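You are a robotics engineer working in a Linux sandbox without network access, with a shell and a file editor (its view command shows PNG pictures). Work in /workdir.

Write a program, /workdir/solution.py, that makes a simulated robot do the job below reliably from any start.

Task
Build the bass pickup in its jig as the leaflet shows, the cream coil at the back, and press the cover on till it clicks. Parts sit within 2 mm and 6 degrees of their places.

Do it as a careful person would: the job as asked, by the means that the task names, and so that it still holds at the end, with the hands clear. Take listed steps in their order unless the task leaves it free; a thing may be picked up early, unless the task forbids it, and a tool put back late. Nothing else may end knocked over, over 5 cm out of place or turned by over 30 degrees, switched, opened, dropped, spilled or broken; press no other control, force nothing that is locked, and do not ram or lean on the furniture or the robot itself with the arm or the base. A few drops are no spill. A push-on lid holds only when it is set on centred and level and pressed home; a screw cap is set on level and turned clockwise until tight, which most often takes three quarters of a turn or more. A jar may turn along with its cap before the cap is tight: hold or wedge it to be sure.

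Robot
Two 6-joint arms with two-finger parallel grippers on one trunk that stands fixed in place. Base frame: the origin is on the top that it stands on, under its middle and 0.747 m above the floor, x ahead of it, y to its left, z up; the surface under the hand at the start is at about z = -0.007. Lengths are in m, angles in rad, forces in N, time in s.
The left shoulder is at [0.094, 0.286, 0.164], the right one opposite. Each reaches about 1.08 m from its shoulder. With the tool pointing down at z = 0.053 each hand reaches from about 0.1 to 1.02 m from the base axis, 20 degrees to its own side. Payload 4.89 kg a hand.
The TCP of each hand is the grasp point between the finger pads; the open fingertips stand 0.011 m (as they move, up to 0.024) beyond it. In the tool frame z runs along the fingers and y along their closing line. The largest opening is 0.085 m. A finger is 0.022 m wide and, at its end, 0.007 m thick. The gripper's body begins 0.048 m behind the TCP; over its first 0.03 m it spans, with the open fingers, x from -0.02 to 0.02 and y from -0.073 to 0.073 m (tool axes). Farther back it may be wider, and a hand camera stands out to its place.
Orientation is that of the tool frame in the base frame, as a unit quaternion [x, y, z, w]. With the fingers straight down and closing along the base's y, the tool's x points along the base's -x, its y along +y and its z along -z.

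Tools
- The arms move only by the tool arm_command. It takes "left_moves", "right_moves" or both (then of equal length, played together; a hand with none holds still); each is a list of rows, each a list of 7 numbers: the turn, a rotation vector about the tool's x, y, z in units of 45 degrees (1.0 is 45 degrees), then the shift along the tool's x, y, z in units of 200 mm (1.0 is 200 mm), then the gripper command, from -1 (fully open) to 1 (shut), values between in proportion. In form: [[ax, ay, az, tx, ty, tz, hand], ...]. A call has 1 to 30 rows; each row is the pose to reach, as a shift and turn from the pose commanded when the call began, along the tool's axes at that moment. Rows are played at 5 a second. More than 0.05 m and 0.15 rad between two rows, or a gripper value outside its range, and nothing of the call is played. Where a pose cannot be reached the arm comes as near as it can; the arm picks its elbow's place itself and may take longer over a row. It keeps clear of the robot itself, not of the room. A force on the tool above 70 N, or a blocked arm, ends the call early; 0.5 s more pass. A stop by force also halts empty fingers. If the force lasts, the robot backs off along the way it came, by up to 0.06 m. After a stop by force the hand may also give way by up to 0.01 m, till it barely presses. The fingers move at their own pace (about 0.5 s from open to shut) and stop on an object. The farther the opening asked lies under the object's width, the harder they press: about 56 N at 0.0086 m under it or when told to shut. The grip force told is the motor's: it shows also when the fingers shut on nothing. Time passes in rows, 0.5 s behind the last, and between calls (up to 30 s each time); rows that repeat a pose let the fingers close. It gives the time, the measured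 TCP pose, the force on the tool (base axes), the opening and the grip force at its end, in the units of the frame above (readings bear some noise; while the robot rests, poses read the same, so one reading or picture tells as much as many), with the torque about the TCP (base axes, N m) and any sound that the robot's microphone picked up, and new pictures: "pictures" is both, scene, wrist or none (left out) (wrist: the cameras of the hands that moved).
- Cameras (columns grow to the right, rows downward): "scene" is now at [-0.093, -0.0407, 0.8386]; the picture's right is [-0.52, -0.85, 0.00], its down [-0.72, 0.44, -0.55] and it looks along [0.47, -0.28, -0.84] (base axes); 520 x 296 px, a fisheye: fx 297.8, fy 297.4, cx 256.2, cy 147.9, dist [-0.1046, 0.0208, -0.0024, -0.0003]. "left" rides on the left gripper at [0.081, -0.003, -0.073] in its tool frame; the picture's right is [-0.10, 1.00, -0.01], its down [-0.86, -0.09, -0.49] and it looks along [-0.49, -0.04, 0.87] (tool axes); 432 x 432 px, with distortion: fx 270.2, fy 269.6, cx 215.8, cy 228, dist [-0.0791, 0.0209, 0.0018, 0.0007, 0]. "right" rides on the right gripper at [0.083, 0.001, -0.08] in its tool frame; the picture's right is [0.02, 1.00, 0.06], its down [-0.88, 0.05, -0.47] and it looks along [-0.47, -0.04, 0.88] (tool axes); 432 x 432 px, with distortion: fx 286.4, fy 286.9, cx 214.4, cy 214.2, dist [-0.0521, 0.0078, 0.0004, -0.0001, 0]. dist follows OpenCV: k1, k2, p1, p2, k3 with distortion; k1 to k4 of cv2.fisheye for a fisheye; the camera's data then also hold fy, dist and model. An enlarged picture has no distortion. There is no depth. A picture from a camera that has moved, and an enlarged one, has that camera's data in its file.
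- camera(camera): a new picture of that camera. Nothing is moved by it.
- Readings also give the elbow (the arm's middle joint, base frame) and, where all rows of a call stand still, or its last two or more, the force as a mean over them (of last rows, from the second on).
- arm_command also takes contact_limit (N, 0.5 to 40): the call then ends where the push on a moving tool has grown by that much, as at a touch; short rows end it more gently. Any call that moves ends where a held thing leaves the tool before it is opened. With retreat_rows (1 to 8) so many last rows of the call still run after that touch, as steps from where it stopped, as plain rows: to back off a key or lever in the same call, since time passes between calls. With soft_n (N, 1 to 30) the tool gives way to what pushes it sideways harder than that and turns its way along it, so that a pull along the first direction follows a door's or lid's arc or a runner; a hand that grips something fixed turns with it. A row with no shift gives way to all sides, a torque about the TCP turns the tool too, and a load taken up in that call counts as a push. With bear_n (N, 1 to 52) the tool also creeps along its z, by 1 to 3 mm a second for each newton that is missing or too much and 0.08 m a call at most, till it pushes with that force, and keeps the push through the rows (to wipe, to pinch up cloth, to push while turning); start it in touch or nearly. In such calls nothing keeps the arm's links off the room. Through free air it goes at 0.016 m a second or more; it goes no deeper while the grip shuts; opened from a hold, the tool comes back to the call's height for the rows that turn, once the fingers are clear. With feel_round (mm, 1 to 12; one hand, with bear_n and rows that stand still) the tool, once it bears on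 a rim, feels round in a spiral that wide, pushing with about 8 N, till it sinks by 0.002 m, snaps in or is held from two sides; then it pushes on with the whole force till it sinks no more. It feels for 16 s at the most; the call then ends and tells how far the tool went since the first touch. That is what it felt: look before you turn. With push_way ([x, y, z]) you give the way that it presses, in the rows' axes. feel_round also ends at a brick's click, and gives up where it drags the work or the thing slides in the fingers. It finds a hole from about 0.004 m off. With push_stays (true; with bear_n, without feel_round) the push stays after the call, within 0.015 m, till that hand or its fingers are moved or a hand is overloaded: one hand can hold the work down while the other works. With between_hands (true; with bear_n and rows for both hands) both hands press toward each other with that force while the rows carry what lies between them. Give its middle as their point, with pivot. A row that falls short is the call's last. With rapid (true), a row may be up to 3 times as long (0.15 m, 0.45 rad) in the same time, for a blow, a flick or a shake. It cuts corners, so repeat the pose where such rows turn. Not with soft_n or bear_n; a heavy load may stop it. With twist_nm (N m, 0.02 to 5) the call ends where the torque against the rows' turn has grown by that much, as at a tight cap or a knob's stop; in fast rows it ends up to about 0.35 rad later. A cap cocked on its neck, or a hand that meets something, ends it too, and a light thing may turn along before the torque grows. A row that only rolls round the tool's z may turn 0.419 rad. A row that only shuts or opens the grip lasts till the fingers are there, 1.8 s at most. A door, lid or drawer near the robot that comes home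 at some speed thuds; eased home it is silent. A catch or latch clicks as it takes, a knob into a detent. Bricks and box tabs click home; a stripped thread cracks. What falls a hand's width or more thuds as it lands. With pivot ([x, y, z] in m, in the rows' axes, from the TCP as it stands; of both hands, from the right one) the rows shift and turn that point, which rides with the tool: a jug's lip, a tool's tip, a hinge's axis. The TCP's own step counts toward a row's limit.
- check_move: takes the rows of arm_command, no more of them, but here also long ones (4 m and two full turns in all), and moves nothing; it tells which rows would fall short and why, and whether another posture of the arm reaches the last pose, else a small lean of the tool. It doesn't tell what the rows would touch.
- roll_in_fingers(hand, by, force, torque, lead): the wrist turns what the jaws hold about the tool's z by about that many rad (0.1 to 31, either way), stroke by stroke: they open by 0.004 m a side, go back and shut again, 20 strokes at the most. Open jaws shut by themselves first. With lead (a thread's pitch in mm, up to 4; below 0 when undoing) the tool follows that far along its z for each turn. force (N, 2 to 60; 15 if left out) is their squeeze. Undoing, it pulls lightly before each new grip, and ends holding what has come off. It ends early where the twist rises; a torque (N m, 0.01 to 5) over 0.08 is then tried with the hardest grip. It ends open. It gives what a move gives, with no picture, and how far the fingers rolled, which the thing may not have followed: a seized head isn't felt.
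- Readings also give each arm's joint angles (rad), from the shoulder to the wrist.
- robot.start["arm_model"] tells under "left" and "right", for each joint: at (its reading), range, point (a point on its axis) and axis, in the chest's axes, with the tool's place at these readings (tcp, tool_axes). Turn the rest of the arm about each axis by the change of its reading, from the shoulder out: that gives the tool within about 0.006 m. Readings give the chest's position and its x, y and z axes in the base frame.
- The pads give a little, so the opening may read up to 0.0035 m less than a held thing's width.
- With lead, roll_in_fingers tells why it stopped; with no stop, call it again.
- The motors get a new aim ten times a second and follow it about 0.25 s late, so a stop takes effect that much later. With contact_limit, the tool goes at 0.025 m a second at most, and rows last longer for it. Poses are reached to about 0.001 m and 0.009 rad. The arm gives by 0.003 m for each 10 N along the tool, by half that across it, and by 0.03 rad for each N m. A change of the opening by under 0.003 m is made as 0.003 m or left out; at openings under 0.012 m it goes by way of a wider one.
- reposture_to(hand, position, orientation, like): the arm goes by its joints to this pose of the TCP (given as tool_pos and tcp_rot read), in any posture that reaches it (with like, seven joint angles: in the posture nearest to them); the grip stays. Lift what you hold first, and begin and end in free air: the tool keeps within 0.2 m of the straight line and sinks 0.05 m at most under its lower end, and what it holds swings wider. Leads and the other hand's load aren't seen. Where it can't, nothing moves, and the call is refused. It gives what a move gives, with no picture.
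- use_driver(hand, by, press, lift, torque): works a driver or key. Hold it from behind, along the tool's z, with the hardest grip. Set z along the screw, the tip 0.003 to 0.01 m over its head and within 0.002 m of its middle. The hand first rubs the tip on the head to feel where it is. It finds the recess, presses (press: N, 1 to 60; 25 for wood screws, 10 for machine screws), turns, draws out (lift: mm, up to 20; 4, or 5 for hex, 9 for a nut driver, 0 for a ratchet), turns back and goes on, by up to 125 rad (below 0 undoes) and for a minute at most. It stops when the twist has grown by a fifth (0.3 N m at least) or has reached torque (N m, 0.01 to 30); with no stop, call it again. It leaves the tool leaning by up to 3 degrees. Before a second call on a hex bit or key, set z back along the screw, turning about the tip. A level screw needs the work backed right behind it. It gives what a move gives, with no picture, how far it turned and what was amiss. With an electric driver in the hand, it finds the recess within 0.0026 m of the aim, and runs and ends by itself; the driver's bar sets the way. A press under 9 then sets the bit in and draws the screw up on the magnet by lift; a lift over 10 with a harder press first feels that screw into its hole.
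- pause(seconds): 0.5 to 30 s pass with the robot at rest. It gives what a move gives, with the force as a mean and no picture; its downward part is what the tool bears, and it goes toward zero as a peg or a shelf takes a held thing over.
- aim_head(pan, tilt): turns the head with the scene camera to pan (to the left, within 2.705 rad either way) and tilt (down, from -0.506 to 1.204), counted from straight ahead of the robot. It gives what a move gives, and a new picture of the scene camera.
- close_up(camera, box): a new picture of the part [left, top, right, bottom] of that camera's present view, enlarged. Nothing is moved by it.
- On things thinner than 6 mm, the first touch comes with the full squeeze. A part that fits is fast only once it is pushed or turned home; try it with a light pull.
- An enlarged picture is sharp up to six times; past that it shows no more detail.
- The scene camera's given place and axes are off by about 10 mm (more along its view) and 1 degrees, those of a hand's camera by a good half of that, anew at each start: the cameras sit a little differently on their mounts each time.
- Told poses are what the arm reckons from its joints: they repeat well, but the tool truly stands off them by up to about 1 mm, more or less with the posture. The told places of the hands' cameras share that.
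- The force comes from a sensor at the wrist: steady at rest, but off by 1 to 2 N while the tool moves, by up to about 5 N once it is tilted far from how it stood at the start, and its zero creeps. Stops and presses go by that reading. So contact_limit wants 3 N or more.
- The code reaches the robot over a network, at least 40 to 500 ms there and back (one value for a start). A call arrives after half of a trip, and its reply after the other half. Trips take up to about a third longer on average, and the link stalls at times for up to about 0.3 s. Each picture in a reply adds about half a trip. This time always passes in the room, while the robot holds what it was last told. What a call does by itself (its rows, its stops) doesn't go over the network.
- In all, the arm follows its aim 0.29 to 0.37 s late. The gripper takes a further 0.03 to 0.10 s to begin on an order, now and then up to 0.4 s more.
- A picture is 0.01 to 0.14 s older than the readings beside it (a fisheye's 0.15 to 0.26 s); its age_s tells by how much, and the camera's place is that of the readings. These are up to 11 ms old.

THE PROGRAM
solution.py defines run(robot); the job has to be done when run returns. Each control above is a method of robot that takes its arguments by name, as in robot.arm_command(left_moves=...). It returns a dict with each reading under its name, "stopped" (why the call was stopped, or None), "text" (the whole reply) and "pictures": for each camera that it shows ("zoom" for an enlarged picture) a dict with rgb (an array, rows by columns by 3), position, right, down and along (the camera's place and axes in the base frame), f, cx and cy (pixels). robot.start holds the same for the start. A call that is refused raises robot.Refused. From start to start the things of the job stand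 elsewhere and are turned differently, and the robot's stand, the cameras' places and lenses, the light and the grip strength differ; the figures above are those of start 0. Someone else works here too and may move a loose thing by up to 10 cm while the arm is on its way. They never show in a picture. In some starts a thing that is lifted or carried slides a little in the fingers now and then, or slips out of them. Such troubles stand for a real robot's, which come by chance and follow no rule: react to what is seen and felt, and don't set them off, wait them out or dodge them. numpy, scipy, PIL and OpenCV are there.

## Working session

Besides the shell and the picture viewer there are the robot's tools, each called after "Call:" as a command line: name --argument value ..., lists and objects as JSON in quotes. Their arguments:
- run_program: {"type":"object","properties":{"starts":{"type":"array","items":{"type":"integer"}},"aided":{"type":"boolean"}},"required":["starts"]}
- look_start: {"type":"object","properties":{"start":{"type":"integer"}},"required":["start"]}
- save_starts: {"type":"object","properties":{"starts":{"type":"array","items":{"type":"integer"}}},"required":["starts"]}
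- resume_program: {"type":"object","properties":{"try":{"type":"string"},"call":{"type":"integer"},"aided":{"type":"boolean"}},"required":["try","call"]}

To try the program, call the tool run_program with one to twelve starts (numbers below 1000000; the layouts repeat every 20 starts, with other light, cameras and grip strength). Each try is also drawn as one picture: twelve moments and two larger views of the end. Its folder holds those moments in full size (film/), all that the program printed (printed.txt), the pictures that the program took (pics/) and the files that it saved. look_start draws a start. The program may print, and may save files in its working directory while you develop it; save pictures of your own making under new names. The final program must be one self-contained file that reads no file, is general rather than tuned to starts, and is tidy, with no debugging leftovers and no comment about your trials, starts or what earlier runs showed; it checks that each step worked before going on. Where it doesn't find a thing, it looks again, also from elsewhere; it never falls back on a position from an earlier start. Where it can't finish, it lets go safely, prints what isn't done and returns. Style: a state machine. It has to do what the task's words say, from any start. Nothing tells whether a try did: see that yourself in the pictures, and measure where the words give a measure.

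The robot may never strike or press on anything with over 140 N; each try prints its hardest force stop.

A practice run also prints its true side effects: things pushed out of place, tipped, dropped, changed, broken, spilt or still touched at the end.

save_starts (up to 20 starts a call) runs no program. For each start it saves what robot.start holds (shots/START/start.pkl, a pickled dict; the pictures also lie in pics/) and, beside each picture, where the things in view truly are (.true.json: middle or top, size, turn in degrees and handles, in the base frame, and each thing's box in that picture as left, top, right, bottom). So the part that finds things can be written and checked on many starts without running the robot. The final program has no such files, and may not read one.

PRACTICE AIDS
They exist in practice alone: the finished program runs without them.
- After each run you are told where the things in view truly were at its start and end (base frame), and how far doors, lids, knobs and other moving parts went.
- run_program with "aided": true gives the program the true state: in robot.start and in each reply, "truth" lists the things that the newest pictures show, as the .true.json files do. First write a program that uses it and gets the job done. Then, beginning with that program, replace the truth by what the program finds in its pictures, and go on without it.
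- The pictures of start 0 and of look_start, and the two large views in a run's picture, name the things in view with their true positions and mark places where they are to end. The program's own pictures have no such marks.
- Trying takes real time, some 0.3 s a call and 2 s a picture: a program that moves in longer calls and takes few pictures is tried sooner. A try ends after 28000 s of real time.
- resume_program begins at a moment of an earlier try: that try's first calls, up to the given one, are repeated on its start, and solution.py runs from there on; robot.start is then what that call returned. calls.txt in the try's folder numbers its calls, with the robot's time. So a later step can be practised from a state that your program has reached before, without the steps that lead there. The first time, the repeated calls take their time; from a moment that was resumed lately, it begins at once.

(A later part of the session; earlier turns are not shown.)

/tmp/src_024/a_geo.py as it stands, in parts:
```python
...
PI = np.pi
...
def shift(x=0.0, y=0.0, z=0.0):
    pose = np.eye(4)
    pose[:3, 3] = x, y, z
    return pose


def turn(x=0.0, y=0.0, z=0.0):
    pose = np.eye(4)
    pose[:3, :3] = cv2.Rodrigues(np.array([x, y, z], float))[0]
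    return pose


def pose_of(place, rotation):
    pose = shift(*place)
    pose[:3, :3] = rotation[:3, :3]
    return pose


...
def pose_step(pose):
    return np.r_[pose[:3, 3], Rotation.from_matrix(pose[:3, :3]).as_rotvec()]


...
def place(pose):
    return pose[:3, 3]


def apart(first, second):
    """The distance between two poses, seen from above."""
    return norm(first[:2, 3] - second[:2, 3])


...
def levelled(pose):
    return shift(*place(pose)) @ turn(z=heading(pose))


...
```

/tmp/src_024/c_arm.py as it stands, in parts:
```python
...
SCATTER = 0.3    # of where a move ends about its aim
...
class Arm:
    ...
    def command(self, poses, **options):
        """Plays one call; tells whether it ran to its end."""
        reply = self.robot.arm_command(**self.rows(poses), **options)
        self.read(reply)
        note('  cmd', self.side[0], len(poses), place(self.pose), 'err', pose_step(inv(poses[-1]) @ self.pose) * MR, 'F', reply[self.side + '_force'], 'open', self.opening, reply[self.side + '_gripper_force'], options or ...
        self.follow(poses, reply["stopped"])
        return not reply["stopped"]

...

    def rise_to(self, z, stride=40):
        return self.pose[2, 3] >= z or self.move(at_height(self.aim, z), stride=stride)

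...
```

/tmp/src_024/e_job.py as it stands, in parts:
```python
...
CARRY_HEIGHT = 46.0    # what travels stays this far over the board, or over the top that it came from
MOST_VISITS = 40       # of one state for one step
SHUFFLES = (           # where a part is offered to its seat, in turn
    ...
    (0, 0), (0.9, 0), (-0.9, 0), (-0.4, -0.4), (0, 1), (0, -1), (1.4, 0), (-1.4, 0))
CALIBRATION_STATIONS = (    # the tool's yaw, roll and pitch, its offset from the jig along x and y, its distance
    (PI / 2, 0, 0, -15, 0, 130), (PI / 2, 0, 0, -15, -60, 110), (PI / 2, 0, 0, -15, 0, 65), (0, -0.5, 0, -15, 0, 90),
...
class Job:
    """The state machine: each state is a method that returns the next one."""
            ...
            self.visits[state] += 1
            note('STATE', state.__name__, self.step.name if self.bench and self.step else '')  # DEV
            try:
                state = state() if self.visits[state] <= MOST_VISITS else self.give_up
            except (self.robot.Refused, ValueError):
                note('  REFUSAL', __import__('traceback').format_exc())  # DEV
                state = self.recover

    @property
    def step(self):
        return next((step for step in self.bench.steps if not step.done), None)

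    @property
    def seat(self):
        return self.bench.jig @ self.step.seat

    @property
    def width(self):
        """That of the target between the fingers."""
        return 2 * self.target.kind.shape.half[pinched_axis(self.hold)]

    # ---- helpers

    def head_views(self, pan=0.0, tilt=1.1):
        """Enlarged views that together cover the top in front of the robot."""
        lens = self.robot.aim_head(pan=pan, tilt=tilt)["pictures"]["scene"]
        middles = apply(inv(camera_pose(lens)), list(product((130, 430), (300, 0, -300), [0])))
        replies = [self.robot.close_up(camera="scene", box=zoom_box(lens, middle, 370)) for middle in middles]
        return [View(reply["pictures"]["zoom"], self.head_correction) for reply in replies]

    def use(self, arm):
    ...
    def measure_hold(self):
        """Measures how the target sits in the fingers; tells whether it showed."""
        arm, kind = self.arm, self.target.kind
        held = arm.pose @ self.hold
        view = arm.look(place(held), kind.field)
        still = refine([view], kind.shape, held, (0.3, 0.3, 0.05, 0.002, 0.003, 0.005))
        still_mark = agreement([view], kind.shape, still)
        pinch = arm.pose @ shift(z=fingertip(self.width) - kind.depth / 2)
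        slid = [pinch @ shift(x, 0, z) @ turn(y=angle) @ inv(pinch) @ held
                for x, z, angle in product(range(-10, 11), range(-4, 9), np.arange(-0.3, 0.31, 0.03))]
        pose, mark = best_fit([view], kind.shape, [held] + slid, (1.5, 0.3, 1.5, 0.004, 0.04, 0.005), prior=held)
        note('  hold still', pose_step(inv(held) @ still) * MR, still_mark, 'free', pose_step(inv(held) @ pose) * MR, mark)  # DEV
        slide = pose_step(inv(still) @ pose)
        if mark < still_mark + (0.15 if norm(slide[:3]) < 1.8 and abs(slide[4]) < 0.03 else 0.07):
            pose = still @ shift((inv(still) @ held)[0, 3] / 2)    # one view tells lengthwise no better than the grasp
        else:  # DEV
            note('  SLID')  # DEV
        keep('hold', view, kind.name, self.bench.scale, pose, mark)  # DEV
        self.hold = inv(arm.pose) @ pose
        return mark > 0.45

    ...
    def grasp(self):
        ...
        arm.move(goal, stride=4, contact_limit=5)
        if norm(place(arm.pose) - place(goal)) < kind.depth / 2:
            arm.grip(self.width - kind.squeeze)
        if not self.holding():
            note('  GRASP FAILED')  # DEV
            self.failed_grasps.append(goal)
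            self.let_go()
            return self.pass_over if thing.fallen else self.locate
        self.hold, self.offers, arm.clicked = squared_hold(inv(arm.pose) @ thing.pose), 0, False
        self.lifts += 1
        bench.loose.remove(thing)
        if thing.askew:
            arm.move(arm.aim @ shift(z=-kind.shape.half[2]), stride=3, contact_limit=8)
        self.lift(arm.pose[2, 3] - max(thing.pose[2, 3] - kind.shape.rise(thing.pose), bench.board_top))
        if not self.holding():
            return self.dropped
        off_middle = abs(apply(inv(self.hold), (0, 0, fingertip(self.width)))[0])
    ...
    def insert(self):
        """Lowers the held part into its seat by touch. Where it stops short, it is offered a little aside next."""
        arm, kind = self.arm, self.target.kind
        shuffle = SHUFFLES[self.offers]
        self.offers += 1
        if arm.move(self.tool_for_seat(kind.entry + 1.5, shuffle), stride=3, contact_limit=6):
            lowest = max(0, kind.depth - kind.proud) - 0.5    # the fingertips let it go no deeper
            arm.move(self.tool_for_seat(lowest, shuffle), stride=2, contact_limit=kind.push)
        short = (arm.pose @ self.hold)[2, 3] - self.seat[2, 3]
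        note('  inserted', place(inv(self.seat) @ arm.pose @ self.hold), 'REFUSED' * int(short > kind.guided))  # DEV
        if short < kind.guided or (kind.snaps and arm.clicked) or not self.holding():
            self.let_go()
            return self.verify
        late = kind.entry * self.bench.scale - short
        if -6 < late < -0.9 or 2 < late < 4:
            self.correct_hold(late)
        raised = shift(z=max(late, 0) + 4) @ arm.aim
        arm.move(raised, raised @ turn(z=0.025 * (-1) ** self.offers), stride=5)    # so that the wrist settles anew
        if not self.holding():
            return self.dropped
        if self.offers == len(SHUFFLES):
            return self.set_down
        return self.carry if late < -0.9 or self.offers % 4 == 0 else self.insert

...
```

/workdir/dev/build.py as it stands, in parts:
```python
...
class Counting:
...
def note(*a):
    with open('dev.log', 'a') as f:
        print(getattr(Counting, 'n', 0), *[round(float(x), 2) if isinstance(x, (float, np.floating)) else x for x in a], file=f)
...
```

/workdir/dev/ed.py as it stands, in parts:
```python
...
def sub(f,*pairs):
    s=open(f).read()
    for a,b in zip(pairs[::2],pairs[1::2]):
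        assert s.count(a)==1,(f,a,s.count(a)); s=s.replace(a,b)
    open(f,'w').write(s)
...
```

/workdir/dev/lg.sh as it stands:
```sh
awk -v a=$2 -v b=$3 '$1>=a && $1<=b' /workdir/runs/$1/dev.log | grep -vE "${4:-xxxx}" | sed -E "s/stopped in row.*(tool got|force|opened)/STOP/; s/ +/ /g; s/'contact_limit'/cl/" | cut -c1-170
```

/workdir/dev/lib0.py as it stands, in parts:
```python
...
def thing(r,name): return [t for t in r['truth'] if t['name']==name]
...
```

```bash
cd /workdir/dev && cat ed.py | head -30; grep -n "^def heading" -A4 src/a_geo.py; grep -n "^def levelled" -A4 src/a_geo.py; cat > /tmp/e.py <<'EOF'
from ed import *
sub('e_job.py','''        slide = pose_step(inv(still) @ pose)
        if mark < still_mark + (0.15 if norm(slide[:3]) < 1.8 and abs(slide[4]) < 0.03 else 0.07):
            pose = still''','''        slide = pose_step(inv(still) @ pose)
        slight = norm(slide[:3]) < 1.8 and abs(slide[4]) < 0.03
        if slight and mark > still_mark:
            still = still @ shift(y=slide[1]) @ turn(z=slide[5])
        if mark < still_mark + (0.15 if slight else 0.07):
            pose = still''')
sub('e_job.py','''        self.hold, self.offers, arm.clicked = squared_hold''','''        if kind.is_pole and thing.upright:    # being round, it faces whichever way the hand does
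            thing.pose = pose_of(place(thing.pose), levelled(arm.pose))
        self.hold, self.offers, arm.clicked = squared_hold''')
sub('e_job.py','MOST_VISITS = 40 ','MOST_VISITS = 80 ')
sub('e_job.py','''        short = (arm.pose @ self.hold)[2, 3] - self.seat[2, 3]
        note('  inserted\'''','''        rim = kind.entry * self.bench.scale
        if self.offers % 2 == 0 and abs(self.over_seat - rim) < 0.9:
            note('  FEEL', place(inv(self.seat) @ arm.pose @ self.hold))  # DEV
            arm.feel_round(kind.push)
        short = self.over_seat
        note('  inserted\'''')
sub('e_job.py','''        late = kind.entry * self.bench.scale - short
''','''        late = rim - short
''')
sub('e_job.py','''        """Lowers the held part into its seat by touch. Where it stops short, it is offered a little aside next."""''','''        """Lowers the held part into its seat by touch. On the rim it feels round, or is offered a little aside next."""''')
sub('e_job.py','''    # ---- helpers
''','''    @property
    def over_seat(self):
        """How much higher than its seat the held target is."""
        return (self.arm.pose @ self.hold)[2, 3] - self.seat[2, 3]

    # ---- helpers
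''')
sub('c_arm.py','''    def rise_to(self''','''    def feel_round(self, force):
        """Lets what it holds find the hole on whose rim it stands."""
        self.command([self.aim] * 3, bear_n=force, feel_round=2)
        self.aim, self.doubt = self.pose, SCATTER ** 2

    def rise_to(self''')
EOF
PYTHONPATH=. python /tmp/e.py && cat > x6.py <<'EOF'

class Biased(Job):
    rng=np.random.default_rng(5)
    def measure_hold(self):
        r=Job.measure_hold(self)
        if apart(self.arm.pose,self.seat)<25 and self.offers==0:
            a=self.rng.uniform(0,2*PI); d=self.rng.uniform(1.1,1.6)
            self.hold=self.hold@shift(d*np.cos(a),d*np.sin(a)); note('  INJECTED',d*np.cos(a),d*np.sin(a))
        return r
def run(robot):
    Biased(Counting(robot)).run()
EOF
python build.py x6.py
```

```text
import os
os.chdir(os.path.dirname(os.path.abspath(__file__))+'/src')
def sub(f,*pairs):
    s=open(f).read()
    for a,b in zip(pairs[::2],pairs[1::2]):
        assert s.count(a)==1,(f,a,s.count(a)); s=s.replace(a,b)
    open(f,'w').write(s)
def between(f,a,b,new):
    s=open(f).read(); i=s.index(a); j=s.index(b,i) if b else len(s); open(f,'w').write(s[:i]+new+s[j:])
69:def heading(pose):
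70-    """The turn of a pose about the vertical, told by its y axis."""
71-    return np.arctan2(-pose[0, 1], pose[1, 1])
72-
73-
74:def levelled(pose):
75-    return shift(*place(pose)) @ turn(z=heading(pose))
76-
77-
78-def wrap(angle):
1815 lines
```

Call:
run_program --starts '[88,61,69]'

```text
start 88: the program ran to its end; ended at 476 s after 380 calls; force stops 0; side effects: none; picture: runs/026_start88/film.png
truly, at the start (base frame, m): bar magnet middle [0.277, 0.232, 0.022], turned 81.0 degrees; cream coil middle [0.296, 0.16, 0.018], turned -120.0 degrees; black coil middle [0.392, 0.219, 0.018], turned -97.0 degrees; pole piece middle [0.379, -0.023, 0.023], turned -103.0 degrees; pickup cover middle [0.427, 0.084, 0.023], turned 66.0 degrees; pickup leaflet middle [0.633, 0.016, 0.132], turned -96.0 degrees; pickup base plate middle [0.311, 0.041, 0.031], turned -97.0 degrees; pickup kit board middle [0.355, 0.035, 0.013], turned -97.0 degrees; blue band t-shirt middle [0.789, 0.376, 0.041], its own corners (two of the hem, then the upper outer ends) [[0.793, 0.488, 0.001], [0.809, 0.356, 0.0], [0.678, 0.483, 0.0], [0.86, 0.44, 0.0]], the middle of its top edge [0.743, 0.255, 0.002], 13% lying open
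truly, at the end (base frame, m): cream coil middle [0.323, 0.04, 0.04], turned -97.0 degrees; black coil middle [0.299, 0.042, 0.04], turned -97.0 degrees; pole piece middle [0.296, 0.014, 0.038], turned -165.0 degrees; pole piece middle [0.32, 0.012, 0.038], turned 71.0 degrees; pole piece middle [0.322, 0.03, 0.038], turned -48.0 degrees; pole piece middle [0.326, 0.067, 0.038], turned -131.0 degrees; pole piece middle [0.3, 0.052, 0.038], turned 73.0 degrees; pole piece middle [0.324, 0.049, 0.038], turned 39.0 degrees; pole piece middle [0.298, 0.033, 0.038], turned -122.0 degrees; pole piece middle [0.302, 0.07, 0.038], turned -146.0 degrees; pickup cover middle [0.311, 0.041, 0.038], turned 83.0 degrees; pickup base plate middle [0.311, 0.041, 0.031], turned -97.0 degrees; pickup kit board middle [0.355, 0.035, 0.013], turned -97.0 degrees; pickup leaflet middle [0.633, 0.016, 0.132], turned -96.0 degrees
The pickup is built and its cover has clicked home.

start 61: the program ran to its end; ended at 616 s after 426 calls; force stops 0; side effects: none; picture: runs/026_start61/film.png
truly, at the start (base frame, m): bar magnet middle [0.159, 0.186, 0.016], turned 93.0 degrees; cream coil middle [0.21, 0.139, 0.012], turned -117.0 degrees; black coil middle [0.274, 0.204, 0.012], turned -84.0 degrees; pickup cover middle [0.328, 0.056, 0.018], turned -165.0 degrees; pickup leaflet middle [0.549, 0.075, 0.127], turned -83.0 degrees; blue band t-shirt middle [0.628, 0.448, 0.036], its own corners (two of the hem, then the upper outer ends) [[0.608, 0.558, -0.004], [0.652, 0.433, -0.005], [0.496, 0.528, -0.004], [0.683, 0.525, -0.005]], the middle of its top edge [0.609, 0.32, -0.003], 13% lying open
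truly, at the end (base frame, m): cream coil middle [0.246, 0.019, 0.034], turned -85.0 degrees; black coil middle [0.223, 0.016, 0.034], turned -84.0 degrees; pole piece middle [0.223, 0.025, 0.032], turned -53.0 degrees; pole piece middle [0.245, 0.027, 0.032], turned -46.0 degrees; pole piece middle [0.224, 0.007, 0.032], turned -19.0 degrees; pole piece middle [0.249, -0.008, 0.032], turned -98.0 degrees; pole piece middle [0.244, 0.046, 0.032], turned -154.0 degrees; pole piece middle [0.247, 0.01, 0.032], turned -30.0 degrees; pole piece middle [0.226, -0.011, 0.032], turned -8.0 degrees; pole piece middle [0.221, 0.043, 0.032], turned 37.0 degrees; pickup cover middle [0.235, 0.017, 0.032], turned -85.0 degrees; pickup base plate middle [0.235, 0.017, 0.025], turned -84.0 degrees; pickup kit board middle [0.278, 0.022, 0.008], turned -84.0 degrees; pickup leaflet middle [0.549, 0.075, 0.127], turned -83.0 degrees
The pickup is built and its cover has clicked home.

start 69: the program ran to its end; ended at 585 s after 437 calls; force stops 0; side effects: none; picture: runs/026_start69/film.png
truly, at the start (base frame, m): bar magnet middle [0.251, 0.235, 0.017], turned -96.0 degrees; cream coil middle [0.314, 0.228, 0.013], turned -96.0 degrees; black coil middle [0.386, 0.166, 0.013], turned 57.0 degrees; pickup cover middle [0.407, 0.03, 0.018], turned 138.0 degrees; blue band t-shirt middle [0.771, 0.387, 0.036], its own corners (two of the hem, then the upper outer ends) [[0.774, 0.5, -0.004], [0.792, 0.368, -0.004], [0.659, 0.493, -0.004], [0.841, 0.452, -0.004]], the middle of its top edge [0.727, 0.266, -0.002], 13% lying open; pickup leaflet middle [0.618, 0.02, 0.127], turned -96.0 degrees; pickup kit board middle [0.341, 0.042, 0.008],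 turned -96.0 degrees
truly, at the end (base frame, m): cream coil middle [0.31, 0.045, 0.035], turned -96.0 degrees; black coil middle [0.288, 0.047, 0.035], turned 84.0 degrees; pole piece middle [0.314, 0.072, 0.032], turned -87.0 degrees; pole piece middle [0.284, 0.019, 0.032], turned 73.0 degrees; pole piece middle [0.291, 0.074, 0.032], turned -146.0 degrees; pole piece middle [0.308, 0.018, 0.032], turned 164.0 degrees; pole piece middle [0.312, 0.054, 0.032], turned -129.0 degrees; pole piece middle [0.287, 0.038, 0.032], turned 141.0 degrees; pole piece middle [0.31, 0.036, 0.032], turned 95.0 degrees; pole piece middle [0.289, 0.056, 0.032], turned 95.0 degrees; pickup cover middle [0.299, 0.046, 0.032], turned 84.0 degrees; pickup base plate middle [0.299, 0.046, 0.026], turned -96.0 degrees; pickup kit board middle [0.342, 0.042, 0.008], turned -96.0 degrees; pickup leaflet middle [0.618, 0.02, 0.127], turned -96.0 degrees
The pickup is built and its cover has clicked home.
```

```bash
cd /workdir/dev && for s in 88 61 69; do echo == $s; grep -E "INJECTED|FEEL|feel_round|inserted|VERIFY" ../runs/026_start$s/dev.log | sed -E "s/cmd . 3 \[.*\] F/F/; s/stopped in row.*hand\)://; s/ +/ /g; s/\{.*\}//; s/; the comm.*pose.* t / t /" | awk '/INJECTED/{printf "\n"} {printf "%s | ", $0}' | sed -E 's/inserted //g; s/of the //; s/REFUSED/R/g' | cut -c1-330; done; for s in 88 61 69; do grep " jig " ../runs/026_start$s/dev.log | tail -1; done
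```

```text
== 88

57 INJECTED 0.51 -1.42 | 62 [-0.21 0.06 7.62] R | 65 FEEL [-0.39 -0.06 7.52] | 66 F [-0.2, 0.1, 1.1] open 11.7 79.8  it sank and bears again, or is held from two sides t 108.7 | 66 [-0.78 0.02 -0.18]  | 73 VERIFY magnet [ 0.46 -0.43 0.33 0.86 40.78 3.7 ] 0.87 True | 
91 INJECTED -1.24 -0.12 | 96 [-0.71 0.23 6.19] R | 99 FEEL [-0.5 0.15 6.09] | 100 F [0.4, 0.1, -0.2] open 21.8 62.8  it sank and bears again, or is held from two sides t 150.1 | 100 [ 1.58 -0.01 0.49]  | 106 VERIFY cream coil [ 0.33 -0.44 0.99 -0.38 -3.49 4.95] 0.87 True | 
119 INJECTED 1.22 0.43 | 124 [-0.36 -0.33 3.44]  | 130 VERIFY black coil [ 0.82 -0.05 0.56 -0.92 -0.32 3.61] 0.8 True | 
143 INJECTED -0.94 0.61 | 148 [0.22 0.09 5.3 ]  | 154 VERIFY pole 1 cream coil [-0.01 -0.1 0.2 1.08 -0.66 0. ] 0.77 True | 
167 INJECTED 1.53 0.48 | 172 [-0.34 -0.13 21.07] R | 175 [-0.66 0.24 5.88]  | 181 VERIFY pole 2 cream coil [-0.03 0.35 -0.42 -3.61 -0.7 -0. ] 0.74 True | 
194 INJECTED -0.7 -1.0 | 199 [-0.04 0.21 4.76]  | 205 VERIFY pole 3 cream coil [ 0.03 -0.39 -0.09 4.08 -0.13 0. ] 0.72 True | 
218 INJECTED -1.46 0.63 | 223 [-0.04 0.26 21.35] R | 226 FEEL [ 0.18 -0.27 20.35] | 227 F [0.3, 0.2, 0.9] open 9.4 79.7  it sank and bears again, or is held from two sides t 293.5 | 227 [-0.27 0.28 4.87]  | 233 VERIFY pole 4 cream coil [-0.03 0.45 -0.05 -4.49 -0.76 -0. ] 0.72 True | 
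246 INJECTED 1.22 -0.91 | 251 [0.08 0.25 5.16]  | 257 VERIFY pole 1 black coil [ 0.04 -0.35 -0.84 3.74 0.24 0. ] 0.85 True | 
270 INJECTED -1.05 0.84 | 275 [-0.7 0.53 20.9 ] R | 278 FEEL [ 0.08 0.39 20.9 ] | 279 F [-0.5, -0.2, 0.9] open 9.4 79.5  it sank and bears again, or is held from two sides t 354.3 | 279 [-0.55 -0.63 5.1 ]  | 285 VERIFY pole 2 black coil [ 0.01 -0.24 0.51 2.59 -0.37 0. ] 0.8 True | 
298 INJECTED -0.5 -1.01 | 303 [ 0.06 -0.08 4.88]  | 309 VERIFY pole 3 black coil [ 0.02 -0.22 -0.06 2.21 0.09 -0. ] 0.32 True | 
326 INJECTED -1.16 -0.42 | 331 [-0.09 0.21 19.61] R | 334 [-0.21 0.31 19.41] R | 337 [0.6 0.29 5.21]  | 343 VERIFY pole 4 black coil [-0.02 0.01 0.51 0.05 -0.7 0. ] 0.83 True | 
359 INJECTED 0.82 -0.78 | 364 [-0.28 0.41 1.16]  | 371 VERIFY cover [ 0.35 -0.32 1.36 -1.42 0.78 1.73] 0.79 True | 
== 61

57 INJECTED 0.51 -1.42 | 62 [-0.03 -0.57 7.66] R | 65 FEEL [0.17 0.52 7.56] | 66 F [0.0, 0.1, 0.3] open 11.7 58.5  it sank and bears again, or is held from two sides t 117.7 | 66 [ 0.01 0.97 -0.05]  | 73 VERIFY magnet [ 0.91 -0.33 3.93 -2.67 101.13 -5.52] 0.84 True | 
91 INJECTED -1.24 -0.12 | 96 [0.23 0.42 4.84] R | 99 [0.43 0.36 4.74] R | 102 [0.23 0.07 0.33]  | 108 VERIFY cream coil [ 0.01 -0. 1.01 1.13 -5.42 -0.91] 0.88 True | 
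125 INJECTED 1.22 0.43 | 130 [-0.66 0.1 4.97]  | 136 VERIFY black coil [ 0.87 -0.12 0.48 0.45 -4.16 -4.63] 0.81 True | 
149 INJECTED -0.94 0.61 | 154 [0.41 0.4 5.33]  | 160 VERIFY pole 1 cream coil [-0.01 -0. 0.28 0.21 -0.57 0. ] 0.75 True | 
173 INJECTED 1.53 0.48 | 178 [-0.51 0.52 20.64] R | 181 FEEL [ 0.22 -0.47 20.75] | 182 F [0.2, -0.3, 0.5] open 9.0 58.8  it sank and bears again, or is held from two sides t 270.1 | 182 [-2.42 -0.28 12.96]  | 188 VERIFY pole 2 cream coil [ 0.01 -0.1 -1.03 1.21 0.02 0. ] 0.73 True | 
205 INJECTED -0.7 -1.0 | 210 [-0.11 0.54 20.35] R | 213 FEEL [-0.27 0.06 20.55] | 214 F [-0.2, 0.0, 0.5] open 9.0 58.3  it sank and bears again, or is held from two sides t 314.0 | 214 [-0.12 1.65 5.05]  | 220 VERIFY pole 3 cream coil [-0.02 0.07 0.37 -0.62 -0.72 -0. ] 0.69 True | 
233 INJECTED -1.46 0.63 | 238 [ 0.59 -0.02 19.75] R | 241 FEEL [ 0.17 -0.19 19.95] | 242 F [-0.1, -0.1, 0.6] open 9.0 58.7  it sank and bears again, or is held from two sides t 349.2 | 242 [0.65 0.07 5.26]  | 248 VERIFY pole 4 cream coil [-0.02 0.02 0.29 -0.03 -0.67 -0. ] 0.67 True | 
261 INJECTED 1.22 -0.91 | 266 [ 0.37 -0.09 20.62] R | 269 FEEL [-0.02 0.04 20.32] | 270 F [3.4, 4.9, 6.1] open 9.4 58.6  t 399.3 | 270 [0.05 0.44 4.73]  | 276 VERIFY pole 1 black coil [ 0.04 -0.25 -0.99 2.66 0.32 -0. ] 0.82 True | 
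289 INJECTED -1.05 0.84 | 294 [-0.04 0.01 20.46] R | 297 FEEL [ 0.38 -0.11 19.56] | 298 F [-0.2, 0.1, 1.0] open 9.0 59.3  it sank and bears again, or is held from two sides t 435.0 | 298 [ 0.29 -0.59 3.86]  | 304 VERIFY pole 2 black coil [ 0.02 -0.18 0.01 1.84 0.01 0. ] 0.81 True | 
317 INJECTED -0.5 -1.01 | 322 [ 0.13 -0.66 20.74] R | 325 FEEL [-0.28 0.38 19.54] | 326 F [-0.7, 1.5, 0.2] open 9.4 58.9  it sank and bears again, or is held from two sides t 472.9 | 326 [1.33 0.87 4.63]  | 332 VERIFY pole 3 black coil [ 0.02 0. -0.89 0.05 0.31 0. ] 0.82 True | 
374 INJECTED -1.16 -0.42 | 379 [ 0.45 0.17 20.14] R | 382 FEEL [-0.34 0.25 20.84] | 383 F [-0.7, -0.5, 1.5] open 9.0 58.3  it sank and bears again, or is held from two sides t 556.2 | 383 [1.14 0.08 5.05]  | 389 VERIFY pole 4 black coil [ 0.03 -0.34 -0.41 3.37 0.19 0. ] 0.82 True | 
405 INJECTED 0.82 -0.78 | 410 [-0.17 0.29 1.41]  | 417 VERIFY cover [ 0.98 -0.51 1.39 1.19 -1.32 -5.53] 0.79 True | 
== 69

77 INJECTED 0.51 -1.42 | 82 [-0.43 0.28 7.5 ] R | 85 FEEL [-0.51 0.34 7.19] | 86 F [0.5, 0.2, 0.1] open 11.6 64.7  it sank and bears again, or is held from two sides t 154.9 | 86 [-0.25 1.07 -0.4 ]  | 93 VERIFY magnet [ 0.24 -0.11 -0.65 0.21 20.9 0.07] 0.88 True | 
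106 INJECTED -1.24 -0.12 | 111 [ 0.28 -0.04 0.36]  | 117 VERIFY cream coil [ 0.19 0.11 1.33 2.14 -5.26 -0.81] 0.84 True | 
134 INJECTED 1.22 0.43 | 139 [-0.13 0.26 3.94]  | 145 VERIFY black coil [0.68 0.35 0.34 0.13 0.33 2.15] 0.82 True | 
158 INJECTED -0.94 0.61 | 163 [-0.04 -0.26 19.21] R | 166 [ 0.21 -0.09 4.81]  | 172 VERIFY pole 1 cream coil [-0.02 0.34 0.58 -3.32 -0.37 -0. ] 0.75 True | 
185 INJECTED 1.53 0.48 | 190 [ 0.16 0.12 20.79] R | 193 FEEL [ 0.16 0.19 20.59] | 194 F [-0.1, -0.3, 0.8] open 9.2 64.7  it sank and bears again, or is held from two sides t 274.6 | 194 [-1.02 -0.63 5.2 ]  | 200 VERIFY pole 2 cream coil [-0.01 0.11 -0.69 -1.07 -0.33 -0. ] 0.69 True | 
213 INJECTED -0.7 -1.0 | 218 [-0.81 -0.32 20.41] R | 221 FEEL [ 0.19 -0.21 20.61] | 222 F [-0.5, 0.4, 0.9] open 9.2 64.6  it sank and bears again, or is held from two sides t 307.6 | 222 [-0.48 0.7 4.61]  | 228 VERIFY pole 3 cream coil [-0.02 0.11 0.23 -0.99 -0.74 -0. ] 0.73 True | 
274 INJECTED -1.46 0.63 | 279 [-0.12 0.31 20.62] R | 282 FEEL [ 0.03 0.53 20.83] | 283 F [-0.5, 1.3, 1.2] open 9.2 65.1  it sank and bears again, or is held from two sides t 397.6 | 283 [-1.3 0.91 5.23]  | 289 VERIFY pole 4 cream coil [ 0.02 0.12 0.09 -1.1 0.68 0. ] 0.82 True | 
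302 INJECTED 1.22 -0.91 | 307 [ 0.45 -0.15 5.72]  | 313 VERIFY pole 1 black coil [-0.02 0.06 -1.22 -0.6 -0.11 0. ] 0.86 True | 
330 INJECTED -1.05 0.84 | 335 [ 0.33 -0.39 20.73] R | 338 FEEL [ 0.16 1.01 20.83] | 339 F [-0.5, 1.5, 0.9] open 8.8 64.9  it sank and bears again, or is held from two sides t 465.9 | 339 [-0.84 0.85 5.24]  | 345 VERIFY pole 2 black coil [ 0. 0.05 -0.35 -0.59 0.27 0. ] 0.83 True | 
358 INJECTED -0.5 -1.01 | 363 [ 0.12 -0.43 19.53] R | 366 [ 0.09 -0.13 5.13]  | 372 VERIFY pole 3 black coil [ 0.01 -0.12 -0.12 1.12 0.53 -0. ] 0.85 True | 
385 INJECTED -1.16 -0.42 | 390 [-0.02 0.25 20.24] R | 393 FEEL [-0.32 0.22 20.04] | 394 F [-0.3, 1.8, 0.8] open 8.8 64.9  it sank and bears again, or is held from two sides t 531.5 | 394 [-0.43 -0.26 5.34]  | 400 VERIFY pole 4 black coil [ 0.02 -0.18 0.22 1.76 0.61 -0. ] 0.81 True | 
416 INJECTED 0.82 -0.78 | 421 [-0.23 0.67 1.36]  | 428 VERIFY cover [ 0.78 -0.02 1.11 -0.98 -0.85 1.36] 0.79 True | 
370   jig [-0.22  0.07 -0.    0.   -0.01  0.  ] 0.7
416   jig [ 0.13  0.2  -0.    0.   -0.01  0.35] 0.73
427   jig [ 0.42  0.33 -0.33  0.    0.    0.04] 0.64
```

```bash
cd /workdir/dev && sh lg.sh 026_start61 65 84 | cut -c1-150; sh lg.sh 026_start88 303 318 | cut -c1-150
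```

```text
65 cmd r 5 [233.5 15.5 53.4] err [ 0.14 -0.57 -8.06 2.46 0.13 -0.15] F [0.0, 0.1, -0.1] open 11.7 58.4 {cl: 4} STOP t 112.6
65 FEEL [0.17 0.52 7.56]
66 cmd r 3 [234. 15.7 45.8] err [-0.04 -0.87 7.61 -0.37 0. -4.45] F [0.0, 0.1, 0.3] open 11.7 58.5 {'bear_n': 4, 'feel_round': 2} stopped in row 3 (ri
66 inserted [ 0.01 0.97 -0.05] 
67 cmd r 3 [234.1 15.7 45.8] err [ 0.01 -0.1 0. 1.48 -1.35 -0. ] F [0.0, 0.2, 0.0] open 17.9 0.0 t 119.3
68 cmd r 3 [233.8 15.6 65.8] err [ 0.08 0.21 0. 1.48 -1.35 -0. ] F [-0.1, -0.1, -0.6] open 17.9 0.1 t 120.7
69 cmd r 1 [233.9 15.7 76.5] err [-0.05 -0.01 0.26 1.48 -1.35 -0. ] F [0.1, 0.3, -0.4] open 17.9 0.1 t 121.7
69 STATE verify magnet
70 cmd r 1 [235.1 16.4 81. ] err [ 0.4 -0.12 -0.24 1.48 -1.35 0.07] F [0.0, 0.2, -0.8] open 17.9 0.0 t 122.7
71 cmd r 3 [235.1 16.5 81. ] err [ 0.2 -0.1 -0.18 1.48 -1.35 0.07] F [-0.1, 0.1, -0.5] open 85.0 0.0 t 124.5
72 jig [-0.11 -0.22 0. 0. 0. 0.22] 0.8
73 VERIFY magnet [ 0.91 -0.33 3.93 -2.67 101.13 -5.52] 0.84 True
73 STATE press magnet
74 cmd r 3 [235.1 16.5 81. ] err [ 0.2 -0.1 -0.18 1.48 -1.35 0.07] F [-0.1, 0.2, -0.6] open 0.0 44.9 t 127.1
75 cmd r 2 [234.9 16.3 62.7] err [ 0.43 -0.1 -0.33 0. 0. 0.09] F [0.1, 0.2, 0.1] open 0.0 44.6 t 128.3
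76 cmd r 8 [235.3 16.9 50.6] err [-0.13 -0.55 -2.83 1.48 -1.35 0.09] F [0.0, -0.1, 0.4] open 0.0 48.4 {cl: 4} STOP t 130.7
76 felt -0.67
76 PRESSED -0.67 False
77 cmd r 2 [235.2 16.5 70.8] err [ 0.27 -0.3 -0.2 1.48 -1.35 0.09] F [-0.2, 0.0, -1.2] open 0.0 44.8 t 131.9
78 cmd r 1 [234.9 16.7 76.5] err [-0.01 0.03 0.26 1.48 -1.35 0.09] F [0.1, 0.0, -0.9] open 0.0 44.9 t 132.9
78 STATE accept magnet
78 STATE choose cream coil
78 STATE locate cream coil
79 plan right cost 0.0 gap 5 yaw 62.81 lean -0.0 refused 0
81 cmd r 5 [230.5 178.5 111.1] err [-0.26 0.42 0.39 7.98 2.6 5.04] F [0.2, 0.0, 0.0] open 65.9 0.1 t 135.1
82 first [-0.31 -0.21 0.73] True 0.91
82 STATE grasp cream coil
83 plan right cost 0.0 gap 5 yaw 62.79 lean 0.0 refused 0
84 cmd r 6 [210.2 137.9 66.3] err [-0.18 -0.27 -0.08 4.39 0.06 2. ] F [0.2, 0.0, 0.0] open 45.2 0.1 t 137.9
303 cmd r 9 [297.4 33.4 70.9] err [ 0.06 0.07 -0.18 2.54 -1.09 -2.51] F [0.1, 0.3, 0.2] open 9.4 79.7 {cl: 8} t 380.8
303 inserted [ 0.06 -0.08 4.88] 
304 cmd r 3 [297.4 33.4 70.9] err [ 0.05 0.05 -0.14 2.54 -1.09 -2.51] F [-0.2, 0.1, 0.2] open 16.8 0.1 t 382.3
305 cmd r 3 [297.5 33.5 91.1] err [-0.04 -0.04 -0.34 3.87 -2.58 -2.51] F [0.1, 0.1, -0.2] open 16.8 0.1 t 383.6
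305 STATE verify pole 3 of the black coil
306 cmd r 1 [298.4 32.4 98.4] err [ 0.28 -0.02 -0.08 2.82 -0.17 -2.24] F [-0.8, 0.4, -0.6] open 16.8 0.0 t 384.5
307 cmd r 3 [298.4 32.4 98.3] err [ 0.23 -0.01 0.03 2.82 -0.17 -2.24] F [-0.4, 0.1, -0.5] open 84.6 0.0 t 386.2
308 jig [-0.78 0.25 0. -0.04 0.05 -3.42] 0.46
309 VERIFY pole 3 of the black coil [ 0.02 -0.22 -0.06 2.21 0.09 -0. ] 0.32 True
309 STATE press pole 3 of the black coil
310 cmd r 3 [298.3 32.4 98.3] err [ 0.24 0.09 0.03 2.82 -0.17 -2.24] F [-0.6, 0.2, -0.4] open 0.0 58.5 t 388.5
311 cmd r 1 [298.1 33.4 98.4] err [-0.1 0.85 0.07 2.82 -0.17 -5.54] F [-0.1, 0.0, -0.4] open 0.0 58.9 t 389.4
312 cmd r 14 [298.5 33.6 74.2] err [-0.35 0.48 -3.23 2.82 -0.17 -5.54] F [-0.2, 0.1, 0.7] open 0.0 58.8 {cl: 4} STOP t 392.8
312 felt -0.27
312 PRESSED -0.27 False
313 cmd r 3 [298.2 33.5 94. ] err [-0.15 0.68 0.2 4.15 -1.67 -5.54] F [-0.5, 0.0, -0.3] open 0.0 59.3 t 394.1
313 STATE accept pole 3 of the black coil
313 STATE choose pole 4 of the black coil
313 STATE locate pole 4 of the black coil
314 plan right cost 0.01 gap 5 yaw 60.0 lean 0.0 refused 0
316 cmd r 5 [207.6 170.5 114. ] err [ 0.03 0.67 0.17 2.75 -0.77 -0.03] F [0.1, 0.2, -0.5] open 54.2 0.1 t 396.1
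317 first [-0.03 0.48 -0.94] True 0.83
317 STATE grasp pole 4 of the black coil
318 plan right cost 0.22 gap 5 yaw 0.0 lean -0.0 refused 0
```

```bash
cd /workdir/dev && cat > /tmp/e.py <<'EOF'
from ed import *
sub('e_job.py','''        if self.offers % 2 == 0 and abs(self.over_seat - rim) < 0.9:''','''        if last_of_round and abs(self.over_seat - rim) < 0.9:''',
'''        self.offers += 1
''','''        self.offers += 1
        last_of_round = self.offers % ROUND == 0
''',
'''late < -0.9 or self.offers % 4 == 0 else''','''late < -0.9 or last_of_round else''',
'''CALIBRATION_STATIONS = (''','''ROUND = 4              # so many offers end with feeling round for the seat, and then with measuring anew
CALIBRATION_STATIONS = (''',
'''On the rim it feels round, or is offered a little aside next.''','''Where it stops short, it is offered a little aside next.''')
EOF
PYTHONPATH=. python /tmp/e.py && python build.py final && python lint.py; python build.py; cp -r src /tmp/src_027
```

```text
1750 lines
undefined set()
1806 lines
```

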